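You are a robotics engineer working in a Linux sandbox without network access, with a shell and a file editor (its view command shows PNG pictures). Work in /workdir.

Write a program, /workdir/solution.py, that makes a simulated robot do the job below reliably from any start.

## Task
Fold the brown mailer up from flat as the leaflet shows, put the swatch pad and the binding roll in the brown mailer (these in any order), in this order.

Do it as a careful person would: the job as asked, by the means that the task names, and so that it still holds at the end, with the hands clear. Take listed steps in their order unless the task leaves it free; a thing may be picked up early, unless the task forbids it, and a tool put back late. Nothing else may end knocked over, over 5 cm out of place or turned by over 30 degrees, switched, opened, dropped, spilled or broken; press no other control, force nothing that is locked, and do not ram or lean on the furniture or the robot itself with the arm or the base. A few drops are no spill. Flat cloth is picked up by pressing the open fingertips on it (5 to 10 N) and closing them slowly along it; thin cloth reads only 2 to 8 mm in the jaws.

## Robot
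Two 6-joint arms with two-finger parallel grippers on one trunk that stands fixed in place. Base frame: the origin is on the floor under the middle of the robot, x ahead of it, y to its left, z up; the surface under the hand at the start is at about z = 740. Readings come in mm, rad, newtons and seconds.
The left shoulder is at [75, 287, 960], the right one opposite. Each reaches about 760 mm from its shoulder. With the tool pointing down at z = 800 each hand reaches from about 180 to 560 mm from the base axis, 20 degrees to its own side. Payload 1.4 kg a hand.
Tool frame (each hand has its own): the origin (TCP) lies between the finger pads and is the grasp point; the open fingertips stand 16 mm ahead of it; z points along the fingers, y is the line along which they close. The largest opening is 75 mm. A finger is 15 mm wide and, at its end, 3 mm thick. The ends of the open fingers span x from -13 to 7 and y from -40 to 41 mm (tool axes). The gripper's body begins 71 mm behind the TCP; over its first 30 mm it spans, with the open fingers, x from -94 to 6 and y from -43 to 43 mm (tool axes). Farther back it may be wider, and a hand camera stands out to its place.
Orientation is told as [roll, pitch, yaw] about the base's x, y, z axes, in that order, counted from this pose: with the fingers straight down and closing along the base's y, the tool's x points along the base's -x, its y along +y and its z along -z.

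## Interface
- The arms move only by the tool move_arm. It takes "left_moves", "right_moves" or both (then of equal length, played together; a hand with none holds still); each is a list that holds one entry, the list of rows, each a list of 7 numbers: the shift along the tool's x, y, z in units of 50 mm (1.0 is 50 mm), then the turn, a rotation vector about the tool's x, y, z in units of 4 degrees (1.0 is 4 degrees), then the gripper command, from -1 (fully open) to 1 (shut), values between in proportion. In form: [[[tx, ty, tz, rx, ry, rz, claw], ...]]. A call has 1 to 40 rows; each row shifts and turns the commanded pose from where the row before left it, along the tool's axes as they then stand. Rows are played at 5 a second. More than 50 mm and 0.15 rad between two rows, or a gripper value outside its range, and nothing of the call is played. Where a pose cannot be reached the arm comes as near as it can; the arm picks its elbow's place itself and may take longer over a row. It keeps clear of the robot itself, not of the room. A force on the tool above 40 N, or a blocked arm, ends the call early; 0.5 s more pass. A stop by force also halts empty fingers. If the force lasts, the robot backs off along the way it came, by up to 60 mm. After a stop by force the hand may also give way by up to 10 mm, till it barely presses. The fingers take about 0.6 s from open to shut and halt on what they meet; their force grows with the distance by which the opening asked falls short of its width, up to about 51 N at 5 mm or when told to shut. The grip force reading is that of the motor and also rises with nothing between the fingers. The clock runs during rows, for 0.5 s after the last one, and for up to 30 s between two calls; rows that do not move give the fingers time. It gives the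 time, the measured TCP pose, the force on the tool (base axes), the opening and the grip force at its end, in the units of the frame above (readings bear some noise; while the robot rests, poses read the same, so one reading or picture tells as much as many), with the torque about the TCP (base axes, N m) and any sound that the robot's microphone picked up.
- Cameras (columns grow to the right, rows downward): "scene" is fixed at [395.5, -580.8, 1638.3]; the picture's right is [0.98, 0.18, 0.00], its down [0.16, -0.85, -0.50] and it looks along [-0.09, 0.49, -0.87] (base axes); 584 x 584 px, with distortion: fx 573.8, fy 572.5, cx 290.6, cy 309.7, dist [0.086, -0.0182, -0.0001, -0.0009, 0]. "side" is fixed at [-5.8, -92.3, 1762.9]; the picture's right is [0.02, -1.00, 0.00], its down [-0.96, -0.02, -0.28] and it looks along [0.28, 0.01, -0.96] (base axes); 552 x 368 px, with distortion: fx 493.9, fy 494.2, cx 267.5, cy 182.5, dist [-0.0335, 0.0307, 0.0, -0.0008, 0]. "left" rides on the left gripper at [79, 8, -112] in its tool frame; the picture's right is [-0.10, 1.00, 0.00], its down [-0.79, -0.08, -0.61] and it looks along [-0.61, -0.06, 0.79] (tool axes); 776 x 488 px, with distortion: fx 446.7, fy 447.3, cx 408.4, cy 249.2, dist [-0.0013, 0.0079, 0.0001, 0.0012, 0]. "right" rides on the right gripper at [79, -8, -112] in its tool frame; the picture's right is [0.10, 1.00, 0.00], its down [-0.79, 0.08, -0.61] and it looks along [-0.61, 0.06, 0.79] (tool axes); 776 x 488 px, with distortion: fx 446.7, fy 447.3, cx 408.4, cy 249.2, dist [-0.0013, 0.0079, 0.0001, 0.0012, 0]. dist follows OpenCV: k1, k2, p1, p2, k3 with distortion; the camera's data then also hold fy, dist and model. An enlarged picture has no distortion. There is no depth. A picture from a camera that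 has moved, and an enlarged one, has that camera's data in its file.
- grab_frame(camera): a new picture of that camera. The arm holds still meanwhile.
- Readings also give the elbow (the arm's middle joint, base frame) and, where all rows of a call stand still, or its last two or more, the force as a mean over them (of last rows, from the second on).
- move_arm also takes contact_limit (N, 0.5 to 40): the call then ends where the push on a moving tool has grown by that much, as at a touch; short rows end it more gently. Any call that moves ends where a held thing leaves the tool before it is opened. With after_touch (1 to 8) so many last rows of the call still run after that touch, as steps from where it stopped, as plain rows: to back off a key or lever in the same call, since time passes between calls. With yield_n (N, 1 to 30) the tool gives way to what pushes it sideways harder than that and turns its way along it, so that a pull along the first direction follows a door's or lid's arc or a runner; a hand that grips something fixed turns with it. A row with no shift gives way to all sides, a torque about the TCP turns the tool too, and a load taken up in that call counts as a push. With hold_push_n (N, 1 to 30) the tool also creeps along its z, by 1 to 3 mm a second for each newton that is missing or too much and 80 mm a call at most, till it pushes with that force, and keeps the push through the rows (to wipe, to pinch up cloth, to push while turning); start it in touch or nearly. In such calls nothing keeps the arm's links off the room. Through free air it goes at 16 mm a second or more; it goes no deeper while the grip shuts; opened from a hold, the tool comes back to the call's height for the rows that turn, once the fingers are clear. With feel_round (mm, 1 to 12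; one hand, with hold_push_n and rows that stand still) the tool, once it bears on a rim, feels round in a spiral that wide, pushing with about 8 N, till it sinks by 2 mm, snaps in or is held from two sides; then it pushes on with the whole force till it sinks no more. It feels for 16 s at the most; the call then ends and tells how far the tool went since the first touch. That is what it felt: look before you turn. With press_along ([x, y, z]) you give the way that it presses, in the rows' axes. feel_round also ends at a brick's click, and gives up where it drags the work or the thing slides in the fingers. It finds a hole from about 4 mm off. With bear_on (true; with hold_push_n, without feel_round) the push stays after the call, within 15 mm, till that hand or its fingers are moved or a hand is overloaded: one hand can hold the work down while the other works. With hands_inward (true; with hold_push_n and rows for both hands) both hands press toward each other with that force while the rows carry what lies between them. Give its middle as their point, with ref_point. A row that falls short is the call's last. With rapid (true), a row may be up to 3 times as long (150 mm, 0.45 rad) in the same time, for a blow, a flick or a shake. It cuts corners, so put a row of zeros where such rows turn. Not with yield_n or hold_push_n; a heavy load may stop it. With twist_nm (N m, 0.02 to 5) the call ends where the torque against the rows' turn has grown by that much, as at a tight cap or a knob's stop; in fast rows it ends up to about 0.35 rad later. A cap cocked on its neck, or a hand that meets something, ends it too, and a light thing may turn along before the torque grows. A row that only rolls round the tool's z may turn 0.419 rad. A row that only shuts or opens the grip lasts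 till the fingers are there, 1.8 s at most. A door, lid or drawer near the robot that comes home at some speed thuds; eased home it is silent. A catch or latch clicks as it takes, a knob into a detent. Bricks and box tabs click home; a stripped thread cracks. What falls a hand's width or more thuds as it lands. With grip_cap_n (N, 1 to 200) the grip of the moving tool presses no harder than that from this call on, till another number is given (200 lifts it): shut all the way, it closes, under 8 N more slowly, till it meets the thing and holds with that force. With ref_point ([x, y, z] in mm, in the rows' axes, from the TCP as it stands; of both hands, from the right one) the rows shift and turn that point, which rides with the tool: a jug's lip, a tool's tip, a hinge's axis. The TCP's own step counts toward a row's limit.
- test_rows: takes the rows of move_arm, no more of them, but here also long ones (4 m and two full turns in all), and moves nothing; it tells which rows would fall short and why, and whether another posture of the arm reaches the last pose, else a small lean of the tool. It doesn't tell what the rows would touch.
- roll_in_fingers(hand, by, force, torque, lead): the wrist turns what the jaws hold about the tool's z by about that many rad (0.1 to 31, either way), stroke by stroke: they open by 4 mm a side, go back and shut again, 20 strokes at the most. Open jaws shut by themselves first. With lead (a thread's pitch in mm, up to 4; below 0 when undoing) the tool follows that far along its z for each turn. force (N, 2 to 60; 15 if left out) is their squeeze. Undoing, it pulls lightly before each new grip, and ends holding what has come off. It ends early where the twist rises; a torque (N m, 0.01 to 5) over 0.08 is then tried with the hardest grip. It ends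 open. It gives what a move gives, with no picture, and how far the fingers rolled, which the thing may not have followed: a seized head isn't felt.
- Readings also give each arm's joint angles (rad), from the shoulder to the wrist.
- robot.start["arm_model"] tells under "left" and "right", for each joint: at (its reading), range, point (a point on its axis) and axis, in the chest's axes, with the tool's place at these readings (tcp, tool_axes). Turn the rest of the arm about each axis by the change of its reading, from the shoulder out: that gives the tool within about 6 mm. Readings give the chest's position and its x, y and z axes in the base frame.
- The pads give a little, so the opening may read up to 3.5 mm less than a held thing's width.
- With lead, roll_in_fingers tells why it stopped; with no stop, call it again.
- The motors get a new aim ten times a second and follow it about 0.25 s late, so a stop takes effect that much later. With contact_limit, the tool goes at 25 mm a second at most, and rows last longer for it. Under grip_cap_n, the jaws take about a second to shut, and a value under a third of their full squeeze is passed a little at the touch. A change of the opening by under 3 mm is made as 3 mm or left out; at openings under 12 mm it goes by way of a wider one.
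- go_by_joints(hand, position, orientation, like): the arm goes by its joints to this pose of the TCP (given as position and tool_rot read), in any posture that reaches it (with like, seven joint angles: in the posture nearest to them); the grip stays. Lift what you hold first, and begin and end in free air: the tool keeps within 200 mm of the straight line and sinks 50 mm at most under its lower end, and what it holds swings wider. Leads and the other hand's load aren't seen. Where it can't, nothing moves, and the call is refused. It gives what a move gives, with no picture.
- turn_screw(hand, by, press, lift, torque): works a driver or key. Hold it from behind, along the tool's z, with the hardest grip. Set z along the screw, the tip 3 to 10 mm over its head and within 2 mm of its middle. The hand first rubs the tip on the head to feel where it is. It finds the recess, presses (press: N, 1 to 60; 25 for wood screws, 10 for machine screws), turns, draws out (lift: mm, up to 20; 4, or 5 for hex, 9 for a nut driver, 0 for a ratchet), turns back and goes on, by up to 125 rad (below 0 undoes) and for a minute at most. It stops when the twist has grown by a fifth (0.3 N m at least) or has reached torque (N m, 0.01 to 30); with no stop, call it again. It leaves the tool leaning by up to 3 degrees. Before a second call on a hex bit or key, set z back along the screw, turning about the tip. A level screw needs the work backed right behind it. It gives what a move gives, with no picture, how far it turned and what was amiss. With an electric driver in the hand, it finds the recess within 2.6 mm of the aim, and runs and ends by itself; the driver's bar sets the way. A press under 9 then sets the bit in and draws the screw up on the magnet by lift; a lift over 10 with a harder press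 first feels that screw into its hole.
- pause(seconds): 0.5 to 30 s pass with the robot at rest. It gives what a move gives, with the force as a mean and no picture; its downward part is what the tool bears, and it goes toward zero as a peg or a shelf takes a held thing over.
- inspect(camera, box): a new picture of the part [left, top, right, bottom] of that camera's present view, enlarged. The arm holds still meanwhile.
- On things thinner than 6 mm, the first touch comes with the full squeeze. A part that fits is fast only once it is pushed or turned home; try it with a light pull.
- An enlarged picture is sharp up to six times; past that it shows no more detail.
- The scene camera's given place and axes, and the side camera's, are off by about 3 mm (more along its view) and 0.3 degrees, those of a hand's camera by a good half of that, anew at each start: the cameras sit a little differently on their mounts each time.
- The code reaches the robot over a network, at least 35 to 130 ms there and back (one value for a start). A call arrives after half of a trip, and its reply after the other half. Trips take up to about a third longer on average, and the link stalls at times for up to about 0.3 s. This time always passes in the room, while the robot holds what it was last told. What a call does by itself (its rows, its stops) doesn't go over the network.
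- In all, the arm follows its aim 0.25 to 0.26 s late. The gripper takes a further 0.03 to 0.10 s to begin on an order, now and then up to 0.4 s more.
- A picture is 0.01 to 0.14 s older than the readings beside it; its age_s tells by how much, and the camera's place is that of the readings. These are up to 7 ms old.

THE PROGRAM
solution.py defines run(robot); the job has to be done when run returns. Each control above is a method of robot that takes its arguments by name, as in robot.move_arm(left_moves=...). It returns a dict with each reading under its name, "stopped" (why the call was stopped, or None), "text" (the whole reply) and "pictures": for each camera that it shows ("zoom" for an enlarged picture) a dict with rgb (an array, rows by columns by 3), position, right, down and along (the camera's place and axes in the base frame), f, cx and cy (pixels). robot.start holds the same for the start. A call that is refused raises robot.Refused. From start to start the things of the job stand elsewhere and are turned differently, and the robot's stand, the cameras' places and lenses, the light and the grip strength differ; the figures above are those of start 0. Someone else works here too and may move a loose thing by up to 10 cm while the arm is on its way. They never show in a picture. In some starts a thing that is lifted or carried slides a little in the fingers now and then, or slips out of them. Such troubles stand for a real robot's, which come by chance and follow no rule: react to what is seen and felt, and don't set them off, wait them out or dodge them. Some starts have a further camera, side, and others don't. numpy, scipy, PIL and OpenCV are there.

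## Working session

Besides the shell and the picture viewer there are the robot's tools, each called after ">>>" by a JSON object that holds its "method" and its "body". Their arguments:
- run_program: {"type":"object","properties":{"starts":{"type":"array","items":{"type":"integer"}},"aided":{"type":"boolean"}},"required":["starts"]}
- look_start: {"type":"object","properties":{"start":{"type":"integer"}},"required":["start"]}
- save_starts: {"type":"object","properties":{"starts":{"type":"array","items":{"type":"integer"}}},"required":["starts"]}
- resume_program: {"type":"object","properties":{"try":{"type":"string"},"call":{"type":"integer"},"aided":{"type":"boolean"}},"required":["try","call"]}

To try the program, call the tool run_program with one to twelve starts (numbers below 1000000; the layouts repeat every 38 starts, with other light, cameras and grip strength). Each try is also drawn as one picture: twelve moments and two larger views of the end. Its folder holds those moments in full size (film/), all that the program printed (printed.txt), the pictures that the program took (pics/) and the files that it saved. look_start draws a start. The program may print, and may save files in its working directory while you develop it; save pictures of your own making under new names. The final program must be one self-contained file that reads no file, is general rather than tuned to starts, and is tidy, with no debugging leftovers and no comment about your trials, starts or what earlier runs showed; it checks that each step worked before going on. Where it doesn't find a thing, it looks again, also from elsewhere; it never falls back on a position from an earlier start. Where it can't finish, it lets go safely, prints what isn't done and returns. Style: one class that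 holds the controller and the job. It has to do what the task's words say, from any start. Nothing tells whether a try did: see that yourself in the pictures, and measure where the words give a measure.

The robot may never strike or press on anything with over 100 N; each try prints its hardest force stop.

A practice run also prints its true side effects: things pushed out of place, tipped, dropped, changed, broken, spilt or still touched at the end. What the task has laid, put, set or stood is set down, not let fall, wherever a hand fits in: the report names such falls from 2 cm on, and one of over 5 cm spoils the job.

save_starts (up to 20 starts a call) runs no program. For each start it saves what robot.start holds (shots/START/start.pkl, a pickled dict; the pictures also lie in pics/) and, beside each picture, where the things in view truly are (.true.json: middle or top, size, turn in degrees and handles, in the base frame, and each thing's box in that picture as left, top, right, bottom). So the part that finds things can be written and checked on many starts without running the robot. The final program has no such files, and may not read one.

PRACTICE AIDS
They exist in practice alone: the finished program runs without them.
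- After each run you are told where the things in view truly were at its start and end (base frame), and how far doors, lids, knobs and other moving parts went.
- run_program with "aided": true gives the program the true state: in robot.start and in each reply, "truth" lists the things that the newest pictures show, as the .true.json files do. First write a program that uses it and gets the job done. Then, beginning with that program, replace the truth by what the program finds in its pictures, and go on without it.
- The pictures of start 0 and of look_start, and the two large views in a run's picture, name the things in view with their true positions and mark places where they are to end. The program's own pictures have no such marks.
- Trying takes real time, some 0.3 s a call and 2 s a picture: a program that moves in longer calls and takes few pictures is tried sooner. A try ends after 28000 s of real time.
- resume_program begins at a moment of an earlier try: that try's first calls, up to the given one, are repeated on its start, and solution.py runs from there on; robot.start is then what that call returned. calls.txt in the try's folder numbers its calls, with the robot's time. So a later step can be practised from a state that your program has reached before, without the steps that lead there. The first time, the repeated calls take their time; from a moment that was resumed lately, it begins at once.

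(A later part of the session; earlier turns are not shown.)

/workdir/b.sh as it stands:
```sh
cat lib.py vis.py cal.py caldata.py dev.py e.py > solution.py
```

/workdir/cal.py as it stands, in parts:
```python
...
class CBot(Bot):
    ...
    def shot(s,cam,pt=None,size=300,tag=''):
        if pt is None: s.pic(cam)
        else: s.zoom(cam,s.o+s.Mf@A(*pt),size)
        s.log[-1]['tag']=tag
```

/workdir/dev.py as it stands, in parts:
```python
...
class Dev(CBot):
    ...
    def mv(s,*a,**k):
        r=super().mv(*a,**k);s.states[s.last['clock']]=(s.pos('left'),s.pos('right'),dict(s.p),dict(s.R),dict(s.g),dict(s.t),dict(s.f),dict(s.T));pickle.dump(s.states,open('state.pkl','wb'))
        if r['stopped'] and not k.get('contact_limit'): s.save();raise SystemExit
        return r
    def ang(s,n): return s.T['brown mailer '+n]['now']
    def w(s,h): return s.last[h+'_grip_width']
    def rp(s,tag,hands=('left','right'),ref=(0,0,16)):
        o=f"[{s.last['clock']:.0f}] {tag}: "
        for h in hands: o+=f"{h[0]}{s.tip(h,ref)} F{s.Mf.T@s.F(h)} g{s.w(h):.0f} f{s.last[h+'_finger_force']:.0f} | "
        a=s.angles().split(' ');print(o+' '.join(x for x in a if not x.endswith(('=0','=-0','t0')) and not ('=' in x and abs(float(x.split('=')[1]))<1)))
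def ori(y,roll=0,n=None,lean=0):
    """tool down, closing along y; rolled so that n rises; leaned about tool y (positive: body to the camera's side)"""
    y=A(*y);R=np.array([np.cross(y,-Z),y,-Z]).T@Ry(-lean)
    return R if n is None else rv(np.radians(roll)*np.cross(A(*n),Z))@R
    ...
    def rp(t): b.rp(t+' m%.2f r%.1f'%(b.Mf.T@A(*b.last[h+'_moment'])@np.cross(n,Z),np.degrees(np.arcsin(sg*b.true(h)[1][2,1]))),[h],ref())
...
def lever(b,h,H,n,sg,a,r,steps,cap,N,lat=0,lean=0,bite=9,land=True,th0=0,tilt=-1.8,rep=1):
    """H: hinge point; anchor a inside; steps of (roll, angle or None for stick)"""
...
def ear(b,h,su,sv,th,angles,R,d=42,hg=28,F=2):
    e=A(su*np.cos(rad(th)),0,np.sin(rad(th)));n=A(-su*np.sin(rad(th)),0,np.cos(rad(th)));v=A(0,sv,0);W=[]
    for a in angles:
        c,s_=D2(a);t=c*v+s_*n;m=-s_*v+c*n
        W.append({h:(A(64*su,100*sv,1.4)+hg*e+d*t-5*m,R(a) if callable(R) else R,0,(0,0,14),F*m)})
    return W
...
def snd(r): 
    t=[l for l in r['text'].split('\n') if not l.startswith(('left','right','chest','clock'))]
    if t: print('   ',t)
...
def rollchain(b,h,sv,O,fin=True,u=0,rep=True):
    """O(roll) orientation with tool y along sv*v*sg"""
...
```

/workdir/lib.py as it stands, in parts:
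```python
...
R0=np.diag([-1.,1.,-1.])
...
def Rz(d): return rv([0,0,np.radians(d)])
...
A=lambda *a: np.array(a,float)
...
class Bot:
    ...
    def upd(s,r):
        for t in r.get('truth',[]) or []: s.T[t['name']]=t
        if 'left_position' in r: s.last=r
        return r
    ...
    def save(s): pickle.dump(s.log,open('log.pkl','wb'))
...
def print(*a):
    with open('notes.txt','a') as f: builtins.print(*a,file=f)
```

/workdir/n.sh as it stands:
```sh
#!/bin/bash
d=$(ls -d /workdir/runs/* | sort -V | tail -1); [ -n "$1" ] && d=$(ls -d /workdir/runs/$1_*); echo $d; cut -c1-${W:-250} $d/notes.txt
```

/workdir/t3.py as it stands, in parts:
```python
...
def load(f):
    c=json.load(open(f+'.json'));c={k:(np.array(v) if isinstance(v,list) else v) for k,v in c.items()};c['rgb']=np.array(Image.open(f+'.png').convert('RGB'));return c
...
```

View /workdir/start0/pics/000_scene.png

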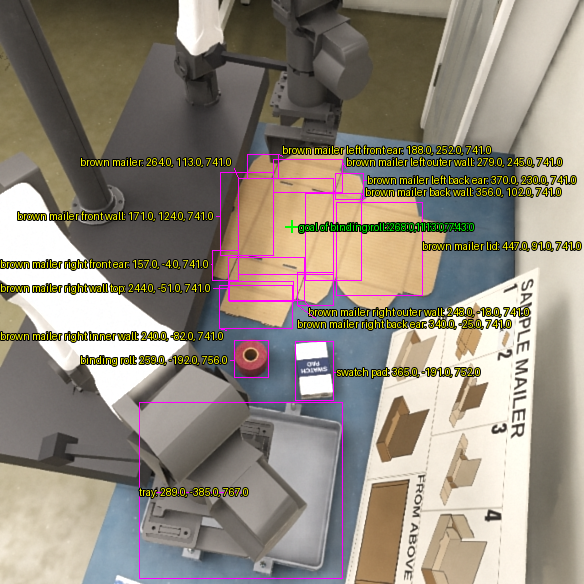

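```bash
cd /workdir && ls runs | tr '\n' ' '; ls shots/30 shots/30/pics; cat shots/30/pics/000_scene.true.json | python3 -c "
import json,sys
d=json.load(sys.stdin)
for t in (d if isinstance(d,list) else d['things']): print(t)
" | cut -c1-300; ls v | head -50
```

```text
003_start10 004_start6 005_start6 006_start6 007_start30 007_start6 008_start30 009_start30 010_start30 011_start30 012_start30 013_start30 014_start30 015_start30 016_start30 017_start30 018_start30 019_start30 020_start30 021_start30 022_start30 023_start30 024_start30 025_start30 026_start30 027_start30 028_start30 029_start30 030_start30 031_start30 032_start30 033_start30 034_start30 035_start30 036_start30 037_start30 038_start30 039_start30 040_start30 041_start30 042_start30 043_start30 044_start30 045_start30 046_start30 047_start30 048_start30 049_start30 050_start30 shots/30:
pics
start.pkl

shots/30/pics:
000_left.json
000_left.png
000_left.true.json
000_right.json
000_right.png
000_right.true.json
000_scene.json
000_scene.png
000_scene.true.json
000_side.json
000_side.png
000_side.true.json
{'name': 'brown mailer', 'centre': [376.0, 54.0, 741.0], 'size': [206.0, 128.0, 3.0], 'yaw': -74.0, 'tilt': 0, 'foot_top_z': [740.0, 743.0], 'box': [262, 321, 361, 440]}
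{'name': 'swatch pad', 'centre': [343.0, -251.0, 752.0], 'size': [93.0, 53.0, 25.0], 'yaw': 157.0, 'tilt': 0, 'foot_top_z': [740.0, 765.0], 'box': [365, 243, 424, 266]}
{'name': 'brown mailer inside', 'top': [379.0, 55.0, 743.0], 'size': [162.0, 101.0], 'yaw': -74.0}
{'name': 'binding roll', 'centre': [516.0, -200.0, 756.0], 'size': [54.0, 54.0, 32.0], 'yaw': 172.0, 'tilt': 0, 'foot_top_z': [740.0, 772.0], 'box': [281, 229, 310, 262]}
{'name': 'brown mailer front wall', 'centre': [287.0, 28.0, 741.0], 'moves': 'turns', 'axis': [-0.28, 0.96, 0.0], 'pivot': [314.0, 36.0, 741.0], 'now': 0.0, 'shut_open': [90.0, 0.0], 'box': [354, 330, 397, 442]}
{'name': 'brown mailer right front ear', 'centre': [323.0, -95.0, 741.0], 'handles': [[334.0, -116.0, 741.0]], 'moves': 'turns', 'axis': [-0.96, -0.28, 0.0], 'pivot': [313.0, -68.0, 741.0], 'now': -0.0, 'shut_open': [90.0, 0.0], 'box': [363, 304, 395, 333]}
{'name': 'brown mailer right inner wall', 'centre': [430.0, -135.0, 741.0], 'handles': [[436.0, -155.0, 741.0]], 'moves': 'turns', 'axis': [-0.96, -0.28, 0.0], 'pivot': [422.0, -107.0, 741.0], 'now': 0.0, 'shut_open': [90.0, 0.0], 'box': [289, 272, 360, 301]}
{'name': 'brown mailer right wall top', 'centre': [422.0, -104.0, 741.0], 'moves': 'turns', 'axis': [-0.96, -0.28, 0.0], 'pivot': [421.0, -101.0, 741.0], 'now': 0.0, 'shut_open': [90.0, 0.0], 'box': [288, 295, 360, 303]}
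{'name': 'brown mailer left front ear', 'centre': [252.0, 152.0, 741.0], 'handles': [[249.0, 175.0, 741.0]], 'moves': 'turns', 'axis': [0.96, 0.28, 0.0], 'pivot': [258.0, 124.0, 741.0], 'now': -0.0, 'shut_open': [90.0, 0.0], 'box': [355, 437, 396, 481]}
{'name': 'brown mailer right outer wall', 'centre': [413.0, -73.0, 741.0], 'moves': 'turns', 'axis': [-0.96, -0.28, 0.0], 'pivot': [404.0, -45.0, 741.0], 'now': 0.0, 'shut_open': [90.0, 0.0], 'box': [281, 296, 363, 329]}
{'name': 'brown mailer left outer wall', 'centre': [339.0, 181.0, 741.0], 'moves': 'turns', 'axis': [0.96, 0.28, 0.0], 'pivot': [347.0, 153.0, 741.0], 'now': 0.0, 'shut_open': [90.0, 0.0], 'box': [255, 429, 355, 479]}
{'name': 'brown mailer left wall top', 'centre': [330.0, 212.0, 741.0], 'moves': 'turns', 'axis': [0.96, 0.28, 0.0], 'pivot': [331.0, 209.0, 741.0], 'now': 0.0, 'shut_open': [90.0, 0.0], 'box': [258, 467, 350, 481]}
{'name': 'brown mailer left inner wall', 'centre': [321.0, 243.0, 741.0], 'handles': [[315.0, 263.0, 741.0]], 'moves': 'turns', 'axis': [0.96, 0.28, 0.0], 'pivot': [329.0, 215.0, 741.0], 'now': 0.0, 'shut_open': [90.0, 0.0], 'box': [252, 472, 351, 525]}
{'name': 'brown mailer back wall', 'centre': [465.0, 80.0, 741.0], 'moves': 'turns', 'axis': [0.28, -0.96, 0.0], 'pivot': [437.0, 72.0, 741.0], 'now': -0.0, 'shut_open': [90.0, 0.0], 'box': [222, 320, 282, 428]}
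{'name': 'tray', 'centre': [389.0, -435.0, 767.0], 'size': [244.0, 272.0, 55.0], 'yaw': -90.0, 'tilt': 0, 'foot_top_z': [740.0, 795.0], 'box': [317, 149, 473, 242]}
{'name': 'brown mailer right back ear', 'centre': [500.0, -44.0, 741.0], 'handles': [[502.0, -67.0, 741.0]], 'moves': 'turns', 'axis': [-0.96, -0.28, 0.0], 'pivot': [493.0, -16.0, 741.0], 'now': 0.0, 'shut_open': [90.0, 0.0], 'box': [248, 296, 284, 323]}
a.png
scene0.png
scene12.png
scene24.png
scene36.png
```

```bash
cd /workdir && ls runs/030_* runs/037_*; for r in 030 031 032 033; do echo == $r; f=$(ls runs/${r}_*/*.py 2>/dev/null | head -1); [ -n "$f" ] && sed -n '/^def run/,$p' $f; done; W=220 ./n.sh 030; cat caldata.py | cut -c1-400
```

```text
runs/030_start30:
calls.txt
film
film.png
log.pkl
notes.txt
pics
printed.txt
solution.py
state.pkl

runs/037_start30:
calls.txt
film
film.png
log.pkl
notes.txt
pics
printed.txt
solution.py
state.pkl
== 030
def run(robot):
    b=Dev(robot,30,'025');h='left';n=(0,1,0);sg=1;y=n
    try:
        R=ori((1,0,0),0,None,22)
        b.mv([{h:((-85,70,90),None,0)},{h:((-110,135,90),R,0)}])
        b.mv([{h:((-110,135,30),R,0)}]+ear(b,h,-1,1,80,range(-40,91,13),R),v=15);b.rp('ear90',[h])
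        b.mv(ear(b,h,-1,1,80,range(105,151,15),R),v=15);b.rp('ear150',[h]);b.shot('scene',(-40,100,30),300)
        b.upd(robot.pause(seconds=15));b.rp('held',[h])
        b.mv(ear(b,h,-1,1,80,range(135,59,-15),R,F=0)+[{h:((-20,135,90),R,0)}],v=15);b.rp('rest',[h])
        b.mv([{h:((0,190,90),None,75)},{h:((0,190,90),ori(y),75)}])
        P,ref,O=lever(b,h,(0,165),n,sg,12,60,[(x,None) for x in(5,15,25)],cap=15,N=24,lat=4,bite=18)
        g=b.w(h)
        b.mv([{h:(P,None,g+8,ref(g+8),-6*Z),'n':2},{h:(P+25*Z,None,75,ref(75))},{h:(A(0,160,60),O(0),75,ref(75))}]);b.rp('back',[h],ref(75))
        b.mv({h:((0,245,40),O(-35),0)});b.shot(h)
    except SystemExit: pass
    b.save()
== 031
def run(robot):
    b=Dev(robot,30,'030');h='left';n=(0,1,0);sg=1;y=n;O=lambda x,l=0:ori(y,x,n,l)
    try:
        R=lambda a:Rz(np.clip(90-a,-50,60))@R0
        b.mv([{h:((0,200,90),O(0),0)},{h:((-85,145,90),R(0),0)}]+ear(b,h,-1,1,80,range(-10,91,10),R,hg=33),v=15);b.rp('ear90',[h])
        b.mv(ear(b,h,-1,1,80,range(100,161,10),R,hg=33),v=15);b.rp('ear160',[h]);b.shot('scene',(-40,100,30),300)
        b.upd(robot.pause(seconds=15));b.rp('held',[h])
        b.mv(ear(b,h,-1,1,80,range(145,59,-15),R,F=0,hg=33)+[{h:((-20,135,90),None,0)}],v=15);b.rp('rest',[h])
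        ref=(0,37.5,16)
        b.mv([{h:((0,240,70),O(-30),75,ref)},{h:((0,236,8),None,75,ref)},{h:((0,236,1.5),None,75,ref,(0,0,-3)),'v':4}],v=25);b.rp('down',[h],ref)
        b.mv({h:((0,217,1.5),None,75,ref,(0,-3,-2)),'v':5});b.rp('wedge',[h],ref)
        for p in [(210,12),(198,30),(182,45),(160,58)]:
            b.mv({h:((0,*p),None,75,ref,(0,-3,1)),'v':6});b.rp(f'{p}',[h],ref)
        b.shot(h)
    except SystemExit: pass
    b.save()
== 032
def run(robot):
    import time
    b=Dev(robot,30,'025');h='left';n=(-1,0,0);y=(1,0,0);ref=(0,-37.5,16);V=70
    try:
        def W(a,F=4):
            t=np.radians(a);e=A(-np.cos(t),0,np.sin(t));nn=A(np.sin(t),0,np.cos(t));H=A(-64,V,1.4)
            p=H+58*e-1.4*nn-19*A(-.3,0,.95) if a<72 else H+39*e-1.4*nn
            return {h:(p,None,75,ref,F*nn)}
        for T in ([5],[15],[30],[30]*3,[30]*6):
            t0=time.time()
            for t in T: b.upd(robot.pause(seconds=t))
            b.mv(W(110));b.rp(f'held{sum(T)} real{time.time()-t0:.0f}',[h],ref)
            b.mv([W(a,0) for a in np.arange(102,40,-10)],v=12);b.rp(f'back',[h],ref)
            b.mv([W(a) for a in np.arange(50,111,10)],v=12);b.rp(f'again',[h],ref)
    except SystemExit: pass
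    b.save()
== 033
def run(robot):
    b=Dev(robot,30,'027');h='right';n=(1,0,0);sg=1;H=(64,-112);r=55.7
    try:
        P,ref,O=lever(b,h,H,n,sg,15,r,[(x,None) for x in(10,20)],cap=14,N=26,lat=4,bite=18,th0=3.6,land=2)
        for i in range(2): b.upd(robot.pause(seconds=7));b.rp('held',[h])
        g=b.w(h)
        b.mv([{h:(P,None,g+8,ref(g+8),-6*Z),'n':2},{h:(P,O(0),75,ref(75),-3*Z)},{h:(P+70*Z,O(0),75,ref(75))}]);b.rp('back',[h],ref(75));b.fr()
        RH=ori((0,1,0),30,(0,1,0),10)
        b.mv([{h:((-10,-15,80),RH,0)},{h:((-10,-15,20),None,0)},{h:((-10,-15,2.8),None,0),'v':5},{h:((-10,-15,2.8),None,0,(0,0,16),(0,0,-26))}],v=30);b.rp('hold',[h])
        h='left';th=b.ang('back wall');R=ori(n,38,n)
        transit(b,h,(325,15),R,0,up=130)
        ze=235*np.sin(rad(th))
        b.mv([{h:((325,15,ze+5),R,0)},{h:((308,15,4),R,0)},{h:((304,15,2),R,0)}],v=8);b.rp('claw',[h])
        for u in (296,288,275,255,230,205,185):
            b.mv({h:((u,15,2),R,0,(0,0,16),(-6,0,0))},v=4);b.rp(f'u{u}',[h])
        b.shot('scene',(100,0,30),450)
    except SystemExit: pass
    b.save()
/workdir/runs/030_start30
resumed /workdir/runs/025_start30/state.pkl 65.6
[72] ear90: l[-53.7 135.5  31.9] F[-5.2 12.7 14.8] g0 f0 | M[376, 55, 741] y-75 Lfe=32.8 F=93.9 Rfe=-26.6
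[74] ear150: l[-59.1 133.2  30.3] F[ 2.5 19.  22. ] g0 f1 | M[376, 55, 741] y-75 Lfe=34.5 F=93.5 Rfe=-26.6
[89] held: l[-59.  131.7  30. ] F[ 0.2 16.4 20.4] g0 f0 | M[376, 55, 741] y-74 Lfe=37.1 F=93.4 Rfe=-26.6
[92] rest: l[-19.5 134.6  89.3] F[-0.6 -0.3 -1.5] g0 f0 | M[376, 55, 741] y-75 Lfe=9.9 F=80.6 Rfe=-26.6
[98] down r-1: l[  0.1 155.8  -1.4] F[ 1.1  0.4 26.1] g75 f0 | M[376, 55, 741] y-75 LT=1 F=80.6 Lfe=9.9 Rfe=-26.5
[100] shut r-1: l[ -1.1 155.2  -1.4] F[ 1.6 -0.4 24.2] g70 f12 | M[376, 55, 741] y-75 LT=1.1 Lfe=9.9 F=80.6 Rfe=-26.5
[101] 5/6 g72 r5: l[ -0.1 154.   -0.9] F[ 0.9  3.2 27.4] g70 f10 | M[376, 55, 741] y-75 LI=4.3 LT=4.6 Lfe=9.9 F=80.6 Rfe=-26.5
[103] 15/18 g72 r14: l[  0.1 152.   -0.2] F[ 0.9  4.2 26.4] g69 f13 | M[376, 55, 741] y-75 LI=11.1 LT=9.9 Lfe=9.9 F=80.6 Rfe=-26.5
[104] 25/30 g71 r25: l[  0.  156.6   0.4] F[ 0.5  4.1 20.2] g62 f6 | M[376, 55, 741] y-75 LI=20.3 LT=12.9 Lfe=9.9 F=80.6 Rfe=-26.5
[107] back: l[ -0.2 159.8  58.5] F[-0.7  0.5  0.6] g75 f0 | M[376, 55, 741] y-75 LI=3.8 F=80.6 Lfe=9.9 Rfe=-26.5
CAL={30: {'o': [375.84, 54.01, 740.0], 'M': [[0.9604786697556423, -0.27835359696693623, 0.0], [0.27835359696693623, 0.9604786697556423, 0.0], [0.0, 0.0, 0.9999999999999999]], 'models': {'left': {'at': [0.76358, 0.28693, 0.0, 1.51128, 1.34024, 1.56608, 0.76166], 'range': [[-2.58309, 3.01942], [-1.53589, 2.05949], [0.0, 0.0], [0.03491, 3.05433], [-1.53589, 1.53589], [0.03491, 3.10669], [-2.05949, 2.
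```

```bash
cd /workdir && for r in 024 025 026 027 028 029 034; do echo == $r; sed -n '/^def run/,$p' runs/${r}_*/solution.py; done | cut -c1-260; W=200 ./n.sh 024;  W=200 ./n.sh 025; W=200 ./n.sh 033
```

```text
== 024
def run(robot):
    b=Dev(robot,30);h='left';n=(-1,0,0);y=(1,0,0);ref=(0,-37.5,16);V=70
    try:
        b.mv([{h:((-62,45,2.8),None,60,(0,34,16)),'n':6}]);b.rp('unload')
        b.mv([{h:((-62,45,90),None,68,(0,34,16))}]);b.fr()
        RH=ori((0,1,0),30,(0,1,0),10)
        b.mv([{'right':((20,-100,100),RH,0),h:((-130,V,70),ori(y,-15,n,20),75,ref)},{'right':((20,-15,20),None,0),h:((-122,V,6),None,75,ref)},{'right':((20,-15,2.8),None,0),'v':5},{'right':((20,-15,2.8),None,0,(0,0,16),(0,0,-24))}],v=30);b.rp('hold')
        def W(a,F=4):
            t=np.radians(a);e=A(-np.cos(t),0,np.sin(t));nn=A(np.sin(t),0,np.cos(t));H=A(-64,V,1.4)
            p=H+58*e-1.4*nn-19*A(-.3,0,.95) if a<72 else H+39*e-1.4*nn
            return {h:(p,None,75,ref,F*nn)}
        b.mv([W(24,0)]);b.rp('touch',[h],ref);lo=24
        for top in (70,90,110,130,150,165):
            b.mv([W(a) for a in np.arange(lo+6,top,8)]+[W(top)],v=10);b.rp(f'to{top}',[h],ref)
            if top in(90,165):b.shot('left')
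            lo=top*.5-12
            b.mv([W(a,0) for a in np.arange(top-8,lo,-10)]+[W(lo,0)],v=12);b.rp(f'back',[h],ref)
        b.upd(robot.pause(seconds=20));b.rp('wait');b.shot('left')
    except SystemExit: pass
    b.save()
== 025
def run(robot):
    b=Dev(robot,30,'021');h='left';n=(-1,0,0);y=(1,0,0);ref=(0,-37.5,16);V=70
    try:
        b.mv([{h:((-62,45,2.8),None,60,(0,34,16)),'n':6}]);b.rp('unload')
        b.mv([{h:((-62,45,90),None,68,(0,34,16))}]);b.fr()
        RH=ori((0,1,0),30,(0,1,0),10)
        b.mv([{'right':((20,-100,100),RH,0),h:((-130,V,70),ori(y,-15,n,20),75,ref)},{'right':((20,-15,20),None,0),h:((-122,V,6),None,75,ref)},{'right':((20,-15,2.8),None,0),'v':5},{'right':((20,-15,2.8),None,0,(0,0,16),(0,0,-24))}],v=30);b.rp('hold')
        def W(a,F=4):
            t=np.radians(a);e=A(-np.cos(t),0,np.sin(t));nn=A(np.sin(t),0,np.cos(t));H=A(-64,V,1.4)
            p=H+58*e-1.4*nn-19*A(-.3,0,.95) if a<72 else H+39*e-1.4*nn
            return {h:(p,None,75,ref,F*nn)}
        b.mv([W(24,0)]);b.rp('touch',[h],ref);lo=24
        for top in (70,90,110,130,150,165):
            b.mv([W(a) for a in np.arange(lo+6,top,8)]+[W(top)],v=10);b.rp(f'to{top}',[h],ref)
            if top in(90,165):b.shot('left')
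            lo=top*.5-12
            b.mv([W(a,0) for a in np.arange(top-8,lo,-10)]+[W(lo,0)],v=12);b.rp(f'back',[h],ref)
        b.upd(robot.pause(seconds=20));b.rp('wait');b.shot('left')
    except SystemExit: pass
    b.save()
== 026
def run(robot):
    b=Dev(robot,30);h='right';n=(1,0,0);sg=1;H=(64,-112)
    try:
        transit(b,h,(85,-112),ori(n),75,up=90)
        P,ref,O=lever(b,h,H,n,sg,15,55.7,[(x,None) for x in(3,10,18,26,34,42,50)],cap=21,N=27,lat=6);b.shot(h);b.shot('scene',(80,-100,30),300)
        b.mv([{h:(P,None,70,ref(66),-8*Z),'n':3},{h:(P,O(0),75,ref(75),-5*Z)},{h:(P+5*Z,O(0),75,ref(75))}]);b.rp('back',[h],ref(75));b.shot(h)
    except SystemExit: pass
    b.save()
== 027
def run(robot):
    b=Dev(robot,30);h='right';n=(1,0,0);sg=1;H=(64,-112)
    try:
        transit(b,h,(85,-112),ori(n),75,up=90)
        P,ref,O=lever(b,h,H,n,sg,15,55.7,[(x,None) for x in(3,10,18,26,34,42,50)],cap=21,N=25,lat=6);b.shot(h);b.shot('scene',(80,-100,30),300)
        b.mv([{h:(P,None,70,ref(66),-8*Z),'n':3},{h:(P,O(0),75,ref(75),-5*Z)},{h:(P+5*Z,O(0),75,ref(75))}]);b.rp('back',[h],ref(75));b.shot(h)
    except SystemExit: pass
    b.save()
== 028
def run(robot):
    b=Dev(robot,30,'027');h='right';n=(1,0,0);sg=1;H=(64,-112);r=55.7
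    try:
        for cyc in range(4):
            th=b.ang('back wall');a=min(44,71-r*np.cos(np.radians(th)))
            if th<28: st=[(x,None) for x in(10,20,30,40,50)];cap=17;N=26;lat=6
            else:
                top=min(135,2*th+45);st=[(max(0,min(55,(t-th)*.6,t-45)),t) for t in np.linspace(th+8,top,6)];cap=15;N=22;lat=4
            print('cycle',th,a)
            P,ref,O=lever(b,h,H,n,sg,a,r,st,cap=cap,N=N,lat=lat,bite=18 if th<28 else 4,th0=th,land=2);b.shot(h);b.shot('scene',(80,-100,30),300)
            g=b.w(h)
            b.mv([{h:(P,None,g+6,ref(g+6),-6*Z),'n':2},{h:(P,O(0),75,ref(75),-5*Z)},{h:(P+3*Z,O(0),75,ref(75))}]);b.rp('back',[h],ref(75))
    except SystemExit: pass
    b.save()
== 029
def run(robot):
    b=Dev(robot,30,'025');h='left';n=(0,1,0);sg=1;y=n
    try:
        R=ori(y,-25,n,15)
        b.mv({h:((-85,70,90),None,None)});transit(b,h,(-110,140),R,0,up=90)
        b.mv([{h:((-110,135,30),R,0)}]+ear(b,h,-1,1,80,range(-40,91,13),R),v=15);b.rp('ear90',[h])
        b.mv(ear(b,h,-1,1,80,range(105,151,15),R),v=15);b.rp('ear150',[h]);b.shot('scene',(-40,100,30),300)
        b.upd(robot.pause(seconds=15));b.rp('held',[h])
        b.mv(ear(b,h,-1,1,80,range(135,59,-15),R,F=0)+[{h:((-20,135,90),R,0)}],v=15);b.rp('rest',[h])
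        b.mv({h:((0,190,90),ori(y),75)})
        P,ref,O=lever(b,h,(0,165),n,sg,12,60,[(x,None) for x in(5,15,25)],cap=15,N=24,lat=4,bite=18)
        g=b.w(h)
        b.mv([{h:(P,None,g+8,ref(g+8),-6*Z),'n':2},{h:(P+25*Z,None,75,ref(75))},{h:(A(0,160,60),O(0),75,ref(75))}]);b.rp('back',[h],ref(75))
        b.mv({h:((0,245,40),O(-35),0)});b.shot(h)
    except SystemExit: pass
    b.save()
== 034
def run(robot):
    b=Dev(robot,30,'033');h='left';n=(1,0,0)
    try:
        th=b.ang('back wall');R=ori(n,38,n)
        b.mv([{h:((0,230,200),None,0)},{h:((200,220,150),R,0)},{h:((320,40,70),R,0)}],v=40)
        ze=235*np.sin(rad(th))
        b.mv([{h:((320,30,ze+5),R,0)},{h:((308,30,4),R,0)},{h:((304,30,2),R,0)}],v=8);b.rp('claw',[h])
        for u in (296,288,275,255,230,205,185):
            b.mv({h:((u,30,2),R,0,(0,0,16),(-6,0,0))},v=4);b.rp(f'u{u}',[h])
        b.shot('scene',(100,0,30),450)
    except SystemExit: pass
    b.save()
/workdir/runs/024_start30
resumed /workdir/runs/023_start30/state.pkl 26.4
[29] unload: l[-91.3  46.1   0.2] F[-4.3 -1.8 28.2] g61 f0 | r[-105.3 -239.2  196.8] F[0.7 0.3 0. ] g75 f0 | M[375, 54, 742] y-74 F=24
STOPPED stopped in row 15 (left hand): the force on the tool passed its limit at 40 N (the readings are from after the stop); the commanded pose is now the measured one
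[34] hold: l[-83.3  63.8   7.1] F[1.4 2.4 5.6] g74 f0 | r[45.5 14.1  4.6] F[-2.1  0.4  1.9] g0 f37 | M[372, 100, 741] y-74 F=23.8
[35] touch: l[-112.1   70.4    5.5] F[-0.3 -2.  -0.8] g74 f0 | M[372, 100, 741] y-74 F=23.8
[37] to70: l[-78.5  74.8  36.3] F[-4.3  1.6 -1.6] g74 f2 | M[382, 104, 745] y-77 t3 F=43.7 B=3
[38] back: l[-112.1   70.1    5.6] F[-0.1  0.2  0.4] g74 f0 | M[382, 104, 741] y-77 F=24.9
[41] to90: l[-64.2  76.2  38.6] F[-2.9  1.7 -1.4] g74 f1 | M[398, 111, 743] y-83 t1 F=41.5 B=1.3
[43] back: l[-107.1   70.3   14. ] F[ 0.  -0.2  1.5] g74 f0 | M[398, 110, 741] y-83 F=24.5
[46] to110: l[-36.5  69.2  38.9] F[-1.2  0.1  0.8] g74 f0 | M[398, 110, 741] y-83 F=24.5
[48] back: l[-101.3   70.7   21.8] F[0.5 0.5 2.3] g74 f0 | M[398, 110, 741] y-83 F=24.5
[51] to130: l[-28.6  71.1  31. ] F[-1.2  1.1  0.6] g74 f0 | M[397, 110, 741] y-83 F=24.5
[53] back: l[-93.8  70.6  28.8] F[0.1 1.6 1.3] g74 f0 | M[397, 110, 741] y-83 F=24.5
[56] to150: l[-23.9  73.9  20.3] F[-1.3  0.6  0.1] g74 f0 | M[397, 110, 741] y-83 F=24.5
[59] back: l[-85.   71.   33.4] F[ 1.6 -0.1  0.4] g74 f0 | M[397, 110, 741] y-83 F=24.5
[62] to165: l[-23.5  74.4  10.6] F[-1.9  0.6  0.1] g74 f0 | M[397, 110, 741] y-83 F=24.5
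[65] back: l[-78.7  70.5  37.3] F[ 0.2 -0.5 -0.5] g74 f0 | M[397, 110, 741] y-83 F=24.5
[85] wait: l[-41.9  70.7  43.1] F[ 0.7 -0.8 -0.7] g74 f0 | r[50.8 12.3  4.9] F[0.2 0.1 1.8] g0 f38 | M[397, 110, 741] y-83 F=24.5
/workdir/runs/025_start30
resumed /workdir/runs/021_start30/state.pkl 26.4
[28] unload: l[-95.1  43.7   2.2] F[-0.  -0.1  0.9] g62 f0 | r[-105.3 -239.2  196.8] F[0.7 0.4 0. ] g75 f0 | M[375, 54, 742] y-74 F=24
[35] hold: l[-86.7  68.4  16.1] F[0.7 1.  0.9] g75 f0 | r[ 13.2 -15.6  -5.2] F[-1.1 -3.2 28. ] g0 f41 | M[375, 54, 741] y-74 F=24
[36] touch: l[-112.6   69.3    5.3] F[-1.7 -0.   0.1] g75 f0 | M[375, 54, 741] y-74 F=24
[38] to70: l[-82.5  70.6  36. ] F[-5.7  1.5 -0.3] g75 f0 | M[375, 54, 741] y-74 F=66
[39] back: l[-112.6   69.2    4.6] F[ 0.2 -0.7  0.5] g75 f0 | M[375, 54, 741] y-74 F=30.4
[42] to90: l[-69.8  70.1  38.7] F[-5.9  1.4  1.9] g75 f0 | M[375, 54, 741] y-74 F=78.2
[44] back: l[-108.1   69.7   13.4] F[0.7 0.7 1.7] g75 f0 | M[375, 54, 741] y-74 F=37.7
[46] to110: l[-61.3  70.6  37.1] F[-7.   1.5  0.7] g75 f0 | M[376, 55, 741] y-75 F=89.1
[48] back: l[-102.3   69.1   22. ] F[ 0.7 -0.2  1.1] g75 f0 | M[376, 55, 741] y-75 F=42.7
[52] to130: l[-46.4  69.7  30.6] F[-4.2  0.8  4.8] g75 f0 | M[376, 55, 741] y-75 F=117.5
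[54] back: l[-93.9  69.9  28.3] F[ 1.  -0.6  0.6] g75 f0 | M[376, 55, 741] y-75 F=58.5
[57] to150: l[-31.7  68.7  24.8] F[-3.7  1.9 16.3] g75 f0 | M[376, 55, 741] y-75 F=142.2 Lfe=-14.1 Rfe=-14.1
[60] back: l[-85.8  69.4  34.4] F[ 0.6  0.8 -2.7] g75 f0 | M[376, 55, 741] y-75 Lfe=-3.2 F=72.3 Rfe=-3.2
[63] to165: l[-29.   70.4  17.9] F[-5.8  5.9 32.2] g75 f0 | M[376, 55, 741] y-75 F=149.2 Lfe=-32.2 Rfe=-32.2
[66] back: l[-79.   69.5  37. ] F[ 0.3  0.  -1.3] g75 f0 | M[376, 55, 741] y-75 Lfe=-26.6 F=80.4 Rfe=-26.6
[86] wait: l[-43.1  68.5  46.5] F[0.6 0.6 0.7] g75 f0 | r[ 14.1 -14.2  -4.6] F[ 0.5 -4.6 28. ] g0 f41 | M[376, 55, 741] y-75 Lfe=-26.6 F=80.4 Rfe=-26.6
/workdir/runs/033_start30
resumed /workdir/runs/027_start30/state.pkl 20.5
[22] down r-2: r[  47.9 -114.    -3.7] F[ 1.3  0.2 24.6] g73 f0 | M[376, 55, 742] y-74 B=3.6 lid=-1
[24] shut r-2: r[  48.3 -113.1   -3.1] F[ 0.7  0.6 25.3] g70 f15 | M[377, 55, 742] y-74 B=3.6 lid=-1
[25] 10/16 g70 r9: r[  41.5 -112.8   -3.7] F[ 4.4  0.1 26.6] g69 f10 | M[376, 55, 742] y-74 B=18.8 lid=-1
[27] 20/29 g69 r18: r[  39.  -112.8   -4.9] F[ 2.9 -0.2 25.3] g68 f11 | M[376, 55, 742] y-74 Rbe=3.2 B=31.5 lid=-1
[34] held: r[  71.  -112.3    5.1] F[ 2.4 -1.1 24.1] g68 f10 | M[376, 55, 742] y-74 Rbe=3.6 B=31.4 lid=-1
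[42] held: r[  71.  -112.3    5.1] F[ 1.2 -1.3 24.5] g67 f9 | M[376, 54, 742] y-74 Rbe=3.9 B=31.3 lid=-1
[44] back: r[  48.5 -111.6   71.7] F[ 5.4  2.  -0.2] g75 f0 | M[376, 54, 742] y-74 B=9.4 lid=-1.8
[50] hold: r[-16.9 -22.9  -6.3] F[-0.5 -5.9 28.7] g0 f6 | M[376, 58, 741] y-74 B=10.1 lid=-1.6
TRANSIT off (array([ 0.4,  1.5,  0. ,  1.1,  2. , -1. ]), np.float64(9.746168272537645))
SHORT left  row 7 (row 7: the arm would meet the other arm; short by 12.0 mm and 0.035 rad)
```

```bash
cd /workdir && W=200 ./n.sh 032 | sed 's/l\[.*|//' ; W=200 ./n.sh 031 | cut -c1-200;  W=220 ./n.sh 037 | tail -22; sed -n '/^def run/,$p' runs/037_*/solution.py
```

```text
/workdir/runs/032_start30
resumed /workdir/runs/025_start30/state.pkl 46.4
[53] held5 real3:  M[376, 55, 741] y-75 F=93.9
[55] back:  M[376, 55, 741] y-75 F=51.5
[57] again:  M[376, 55, 741] y-75 F=103.7
[74] held15 real7:  M[376, 56, 741] y-75 F=104
[76] back:  M[376, 56, 741] y-75 F=60.8
[78] again:  M[376, 56, 741] y-75 F=110.3
[109] held30 real13:  M[377, 56, 741] y-75 F=110.5
[111] back:  M[377, 56, 741] y-75 F=64.9
[113] again:  M[377, 56, 741] y-75 F=109.4
[206] held90 real41:  M[377, 57, 741] y-75 F=109.5
[208] back:  M[377, 57, 741] y-75 F=64.9
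[210] again:  M[377, 57, 741] y-75 F=106.2
[394] held180 real81:  M[378, 59, 741] y-76 F=105.7
[396] back:  M[378, 59, 741] y-76 F=64.9
[398] again:  M[378, 59, 741] y-76 F=107.3
/workdir/runs/031_start30
resumed /workdir/runs/030_start30/state.pkl 108.6
[117] ear90: l[-27.7 101.2  39.8] F[-1.5  2.9 -1.1] g0 f42 | M[376, 55, 741] y-75 Lfe=94.9 F=84.1 LI=3.8 Rfe=-26.5
[120] ear160: l[-55.1  61.5  34.8] F[ 0.8 -0.6  0.8] g0 f42 | M[376, 55, 741] y-75 Lfe=163.4 F=79 Rfe=-26.5 LI=3.8
[136] held: l[-54.9  61.5  34.8] F[0.  0.5 0. ] g0 f42 | M[376, 55, 741] y-75 Lfe=163.3 F=79 Rfe=-26.3 LI=3.9
[140] rest: l[-19.9 134.5  89. ] F[-0.6 -1.1 -0.6] g0 f42 | M[376, 55, 741] y-75 Lfe=98 F=79 LI=3.9 Rfe=-26.3
[143] down: l[  0.4 237.4  -0.4] F[3.5 2.5 9.4] g75 f0 | M[376, 55, 741] y-75 LI=3.9 F=79 Lfe=98 Rfe=-26.3
[144] wedge: l[ -1.  234.3  -0.9] F[ 3.7 15.9 25.9] g75 f0 | M[376, 55, 741] y-75 LI=3.9 F=79 Lfe=98 Rfe=-26.3
[146] (210, 12): l[ -2.  218.1   7.3] F[-0.3  4.7  1.1] g75 f0 | M[376, 55, 741] y-75 LI=9.1 LT=3.7 LO=1.4 F=79 Lfe=98 Rfe=-26.3
[147] (198, 30): l[ -2.9 201.7  27.7] F[-0.3  4.2 -0.7] g75 f0 | M[376, 55, 741] y-75 LI=17.2 LT=11.4 LO=8.7 F=79 Lfe=98 Rfe=-26.3
[148] (182, 45): l[ -2.3 182.5  44.3] F[ 0.7  2.3 -1.3] g75 f0 | M[376, 55, 741] y-75 LI=19.5 LT=19.2 LO=16.9 Lfe=98 F=79 Rfe=-26.2
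[150] (160, 58): l[ -1.6 158.5  58.1] F[-0.7  2.6 -0.1] g75 f0 | M[376, 55, 741] y-75 LI=12 LT=12.8 LO=41 Lfe=98 F=79 Rfe=-26.2
/workdir/runs/037_start30
resumed /workdir/runs/036_start30/state.pkl 152.9
[154] (100, 97): l[ -0.7 104.   93.6] F[-0.7  2.  -1.5] g61 f0 | M[376, 55, 741] y-75 LI=9.4 LT=9.5 F=79 LO=83.6 Lfe=98 Rfe=-26.2
[156] (80, 92): l[-0.4 83.8 91.1] F[-2.7  2.3  0.9] g55 f1 | M[376, 55, 741] y-75 LI=13.2 LT=14.2 F=79 LO=93.2 Lfe=106.8 Rfe=-26.2
[157] (68, 80): l[-0.2 69.4 81. ] F[0.2 1.6 2.1] g49 f0 | M[376, 55, 741] y-75 LI=20.1 LT=31.7 F=78.9 LO=95.1 Lfe=125.5 Rfe=-26.2
[158] (62, 68): l[-0.2 62.2 69. ] F[-1.4  1.5  3.5] g49 f0 | M[376, 55, 741] y-75 LI=20.1 LT=53.4 LO=95.6 Lfe=127 F=78.8 Rfe=-26.2
[160] shut: l[ 1.5 56.3 71.3] F[ 3.3 -1.2  2.8] g20 f0 | M[376, 55, 741] y-75 LI=17.4 LT=69.7 LO=88.3 Lfe=98 F=78.9 Rfe=-26.2
[162] upright: l[ 0.2 60.  68.2] F[ 3.  -1.9  1.6] g0 f12 | M[376, 55, 741] y-75 LI=16.1 LT=63.7 LO=91.8 Lfe=99.8 F=79.1 Rfe=-26.1
[165] open: l[ 0.7 59.  68. ] F[ 2.7 -2.4  0.6] g66 f0 | M[376, 55, 741] y-75 LI=16.6 LT=70 LO=86.3 Lfe=98 F=79.7 Rfe=-26.1
[166] (60, 54): l[ 0.5 55.3 57. ] F[-1.1 -0.3  4.1] g60 f1 | M[376, 55, 741] y-75 LT=72.9 LI=22.2 LO=89.8 Lfe=108 F=81.5 Rfe=-26.1
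[167] (62, 42): l[ 0.3 54.9 47.8] F[1.  0.6 7.9] g54 f0 | M[376, 55, 741] y-75 LT=56.3 LI=49.2 LO=92.6 Lfe=110.7 F=82.7 Rfe=-26.1
[169] (68, 32): l[-0.3 59.4 38.9] F[ 0.7  0.5 11. ] g46 f0 | M[376, 55, 741] y-75 LI=86.7 LT=33.3 LO=92 Lfe=103.3 F=82.2 Rfe=-26.1
[170] (78, 24): l[ 0.4 74.  24.9] F[ 2.5 -1.6  0.4] g34 f1 | M[376, 55, 741] y-75 LI=80.6 LO=87.8 LT=67 Lfe=89.2 F=82.8 Rfe=-26.1
[171] g24: l[ 0.2 96.4 22.4] F[ 0.5 -1.5  2.3] g22 f1 | M[376, 55, 741] y-75 LI=91 LO=88.7 LT=70.4 Lfe=89.3 F=82.7 Rfe=-26.1
[]
[178] g16: l[-0.2 98.7 21.3] F[-0.7 -0.4 -0.1] g15 f2 | M[376, 55, 741] y-75 LI=100.7 LO=89.3 LT=71.1 Lfe=89.5 F=83 Rfe=-26.1
[]
[184] g10: l[ -0.6 100.3  21.5] F[ 2.2 -1.   2.2] g10 f2 | M[376, 56, 741] y-75 LI=110 LO=90 LT=69.2 Lfe=90 F=83.3 Rfe=-26.1
[]
[186] g4: l[ -0.6 100.6  21.6] F[0.6 0.3 0.3] g9 f29 | M[376, 56, 741] y-75 LI=110.5 LO=90 LT=69.6 Lfe=89.6 F=83.5 Rfe=-26.1
[]
[188] up: l[ -0.9  99.  108.3] F[ 0.5 -0.4 -0.7] g40 f0 | M[376, 56, 741] y-75 LI=63.4 LT=39.3 F=80.8 Lfe=87.7 LO=51.9 Rfe=-26.1
def run(robot):
    b=Dev(robot,30,'036');h='left';n=(0,1,0);O=lambda x,l=0:ori(n,x,n,l)
    try:
        ro=lambda g:(0,g/2,16);ri=lambda g:(0,-g/2,16)
        for p,a,g in [((100,97),-30,60),((80,92),-30,55),((68,80),-30,50),((62,68),-30,50)]:
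            R=O(a);b.mv({h:(A(0,*p)-R@A(*ro(g)),R,g,(0,0,0)),'v':8});b.rp(f'{p}',[h],ro(g))
        b.shot('scene',(-20,100,40),260)
        b.mv({h:((0,62,68),R,0),'v':4});b.rp('shut',[h])
        R=O(0);b.mv({h:((0,62,68),R,0),'v':4});b.rp('upright',[h])
        b.mv({h:(A(0,62,68)-R@A(*ri(66)),R,66,(0,0,0)),'v':4});b.rp('open',[h],ri(66))
        b.shot('scene',(-20,100,40),260)
        for p,g in [((60,54),60),((62,42),54),((68,32),46),((78,24),34)]:
            b.mv({h:(A(0,*p)-R@A(*ri(g)),R,g,(0,0,0)),'v':5});b.rp(f'{p}',[h],ri(g))
        b.shot('scene',(-20,100,40),260);b.shot(h)
        for g in (24,16,10,4):
            r=b.mv({h:((0,100,22),R,g),'n':4},grip_cap_n=30);b.rp(f'g{g}',[h]);print([(k,r[k]) for k in r if 'sound' in k or 'hear' in k or 'mic' in k])
        b.shot('scene',(-20,100,40),260);b.shot(h)
        b.mv([{h:(None,None,40),'n':4},{h:((0,100,110),None,None)}]);b.rp('up',[h]);b.shot('scene',(-20,100,40),260);b.shot(h)
    except SystemExit: pass
    b.save()
```

```bash
cd /workdir && cut -c1-120 runs/025_*/calls.txt | tail -28; sed -n '/^def run/,$p' runs/036_*/solution.py;  sed -n '/^def run/,$p' runs/021_*/solution.py; W=200 ./n.sh 021
```

```text
12 17.9 s move_arm
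13 19.6 s move_arm
14 21.4 s move_arm
15 22.6 s move_arm
16 23.8 s move_arm
17 23.9 s grab_frame
18 26.4 s move_arm
19 26.4 s grab_frame
20 28.3 s move_arm
21 30.4 s move_arm
22 35.0 s move_arm
23 35.8 s move_arm
24 37.7 s move_arm
25 39.3 s move_arm
26 41.7 s move_arm
27 41.8 s grab_frame
28 43.8 s move_arm
29 46.4 s move_arm
30 48.5 s move_arm
31 51.5 s move_arm
32 53.8 s move_arm
33 57.0 s move_arm
34 59.5 s move_arm
35 62.7 s move_arm
36 62.8 s grab_frame
37 65.6 s move_arm
38 86.2 s pause
39 86.2 s grab_frame
def run(robot):
    b=Dev(robot,30,'031');h='left';n=(0,1,0);O=lambda x,l=0:ori(n,x,n,l)
    try:
        ro=lambda g:(0,g/2,16);ri=lambda g:(0,-g/2,16)
        b.mv({h:((0,158,58),O(-30),75,ro(75))})
        for p,a,g in [((125,80),-25,60),((100,95),-20,45),((78,88),-15,30),((66,75),-10,20),((62,64),-5,20)]:
            R=O(a);b.mv({h:(A(0,*p)-R@A(*ro(g)),R,g,(0,0,0)),'v':8});b.rp(f'{p}',[h],ro(g))
        b.shot('scene',(-20,100,40),260)
        R=O(0);b.mv({h:((0,62,64),R,0),'v':4});b.rp('shut',[h])
        b.mv({h:(A(0,62,66)-R@A(*ri(66)),R,66,(0,0,0)),'v':4});b.rp('open',[h],ri(66))
        b.shot('scene',(-20,100,40),260)
        for p,g in [((62,50),66),((66,36),60),((72,26),50),((80,22),36)]:
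            b.mv({h:(A(0,*p)-R@A(*ri(g)),R,g,(0,0,0)),'v':5});b.rp(f'{p}',[h],ri(g))
        b.shot('scene',(-20,100,40),260);b.shot(h)
        for g in (24,16,10,4):
            r=b.mv({h:((0,100,22),R,g),'n':4},grip_cap_n=30);b.rp(f'g{g}',[h]);print([(k,r[k]) for k in r if 'sound' in k or 'hear' in k or 'mic' in k])
        print(r['text'])
        b.shot('scene',(-20,100,40),260);b.shot(h)
        b.mv([{h:(None,None,40),'n':4},{h:((0,100,110),None,None)}]);b.rp('up',[h]);b.shot('scene',(-20,100,40),260);b.shot(h)
    except SystemExit: pass
    b.save()
def run(robot):
    b=Dev(robot,30);h='left';n=(-1,0,0);sg=-1;P=(-52,45);y=(1,0,0);D=(0,0,-25)
    try:
        squeeze(b,h,P,n,sg,(3,10,17,24,30,35),cap=21,N=30,lat=8)
        b.shot('left');ref=lambda g:(0,g/2,16)
        b.mv([{h:((*P,2.8),None,75,ref(75),D),'n':3},{h:((*P,2.8),ori(y,0,n),75,ref(75),D)}]);b.rp('back',[h],ref(75));b.shot('left')
        a=np.radians(b.ang('front wall'))
        squeeze(b,h,P,n,sg,(10,20,30,35),land=False,cap=18,N=30,lat=8,span=12+58*np.cos(a)-4);b.shot('left')
        b.mv([{h:((*P,2.8),None,68,ref(68),D),'n':3},{h:((*P,2.8),ori(y,0,n),68,ref(68),D)}]);b.rp('back',[h],ref(68));b.shot('left')
        if b.ang('front wall')<45: raise SystemExit
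        for g in (45,35,25,15):
            b.mv({h:((*P,2.8),None,g,ref(g),D),'n':3},grip_cap_n=25);b.rp(f'g{g}',[h],ref(b.w(h)))
        b.mv({h:((-64,P[1],4),None,0,ref(0),(0,0,-3)),'n':4},grip_cap_n=200);b.rp('pinch',[h]);b.shot('left')
        for a in (10,20,26):
            b.mv({h:((-64,P[1],4),ori(y,a,n),0,ref(0),(0,0,-5))});b.rp(f'over{a}',[h])
        b.mv({h:((-64,P[1],4),ori(y,0,n),0,ref(0))});b.rp('upright',[h])
        b.mv({h:((-64,P[1],7),None,40,ref(0)),'n':3});b.rp('open',[h])
        b.mv({h:((-64,P[1],110),None,40,ref(0))});b.rp('up',[h]);b.shot('left')
        b.upd(robot.pause(seconds=10));b.rp('wait',[h])
    except SystemExit: pass
    b.save()
/workdir/runs/021_start30
[5] down m-1.19 r-0.9: l[-55.2  48.1  -2.9] F[-1.  -0.1 28.1] g75 f0 | M[376, 54, 741] y-74
[6] shut m-1.16 r-1.2: l[-55.5  48.7  -2.8] F[-3.6 -1.3 30.2] g69 f20 | M[375, 54, 741] y-74
[7] roll3 m-1.19 r3.3: l[-54.3  48.1  -1.9] F[-5.  -2.2 29.8] g69 f19 | M[375, 54, 741] y-74 F=6
[9] roll10 m-1.11 r9.9: l[-51.1  47.4  -1.1] F[-5.8 -2.2 31.3] g69 f22 | M[375, 54, 741] y-74 F=14.9
[10] roll17 m-1.10 r16.5: l[-50.5  47.2  -3.2] F[-7.3 -1.8 33.3] g68 f17 | M[375, 54, 741] y-74 F=23.1
[11] roll24 m-0.98 r24.1: l[-54.1  46.7  -3.2] F[-6.7 -2.3 33.3] g63 f12 | M[375, 54, 741] y-74 F=30.9
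[12] roll30 m-0.88 r29.9: l[-54.6  47.3  -4.9] F[-4.3 -2.6 35.2] g63 f9 | M[375, 54, 741] y-74 F=37.3
[14] roll35 m-0.76 r34.8: l[-54.5  47.1  -5.2] F[-2.4 -2.9 35.4] g62 f6 | M[375, 54, 741] y-74 F=42.8
[16] back: l[-58.9  47.4  -1.4] F[-3.3 -2.1 27.4] g75 f0 | M[375, 54, 741] y-74 F=16.4
[18] shut m-0.95 r1.8: l[-59.8  49.2  -3.3] F[-1.8 -2.1 30.8] g63 f16 | M[375, 54, 741] y-74 F=16.4
[20] roll10 m-0.91 r10.8: l[-55.4  47.4  -2.5] F[-7.6 -2.6 33.3] g62 f15 | M[375, 54, 741] y-74 F=28
[21] roll20 m-0.85 r20.7: l[-54.5  47.2  -3.8] F[-7.1 -2.3 34.1] g61 f15 | M[375, 54, 741] y-74 F=39.8
[23] roll30 m-0.76 r30.9: l[-56.4  47.5  -5. ] F[-3.8 -3.3 34.4] g58 f10 | M[375, 54, 741] y-74 F=50.6
[24] roll35 m-0.73 r35.4: l[-57.5  47.1  -5.1] F[-3.6 -3.4 34.9] g56 f7 | M[375, 54, 741] y-74 F=54.8
[26] back: l[-62.1  48.   -1.9] F[-3.1 -2.5 30.7] g68 f0 | M[375, 54, 742] y-74 F=24
```

```bash
cd /workdir && cat > e.py <<'E'
def run(robot):
    b=Dev(robot,30,'025');h='left';n=(0,1,0);y=n;O=lambda x,l=0:ori(n,x,n,l);V=70
    try:
        ref=(0,-37.5,16)
        def W(a,F=4):
            t=np.radians(a);e=A(-np.cos(t),0,np.sin(t));nn=A(np.sin(t),0,np.cos(t));H=A(-64,V,1.4)
            p=H+58*e-1.4*nn-19*A(-.3,0,.95) if a<72 else H+39*e-1.4*nn
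            return {h:(p,None,75,ref,F*nn)}
        b.upd(robot.pause(seconds=18));b.rp('held',[h],ref)
        b.mv([W(a,0) for a in np.arange(157,70,-10)],v=12);b.rp('back',[h],ref)
        b.mv([{h:((-85,70,90),None,75,ref)}])
        R=lambda a:Rz(np.clip(90-a,-50,60))@R0
        b.mv([{h:((-85,145,100),R(0),0)}]+ear(b,h,-1,1,86,[-40],R,hg=33)+ear(b,h,-1,1,86,range(-30,151,10),R,hg=33),v=15);b.rp('ear150',[h])
        b.upd(robot.pause(seconds=15));b.rp('held',[h])
        b.mv(ear(b,h,-1,1,86,range(135,59,-15),R,F=0,hg=33)+[{h:((-20,135,90),None,0)}],v=15);b.rp('rest',[h])
        b.mv([{h:((0,190,90),None,75)},{h:((0,190,90),ori(y),75)}])
        P,rf,O_=lever(b,h,(0,165),n,1,12,60,[(x,None) for x in(5,15,25)],cap=15,N=24,lat=4,bite=18)
        g=b.w(h)
        b.mv([{h:(P,None,g+8,rf(g+8),-6*Z),'n':2},{h:(P+25*Z,None,75,rf(75))},{h:(A(0,160,60),O(0),75,rf(75))}]);b.rp('back',[h],rf(75))
        ref=(0,37.5,16)
        b.mv([{h:((0,240,60),O(-30),75,ref)},{h:((0,236,8),None,75,ref)},{h:((0,232,1),O(-30),75,ref),'v':4},{h:((0,216,1.5),O(-30),75,ref),'v':4}]);b.rp('under',[h],ref)
        for p in [(208,14),(182,45),(160,58)]:
            b.mv({h:((0,*p),O(-30),75,ref),'v':6});b.rp(f'{p}',[h],ref)
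        if b.ang('left outer wall')<20: raise SystemExit
        rollchain(b,h,1,O);R=O(0)
        for g in (14,10):
            r=b.mv({h:((0,100,24),R,g),'n':2},grip_cap_n=10);b.rp('cap',[h]);snd(r)
        b.shot(h)
    except SystemExit: pass
    b.save()
E
sh b.sh
```

```text
(no output)
```

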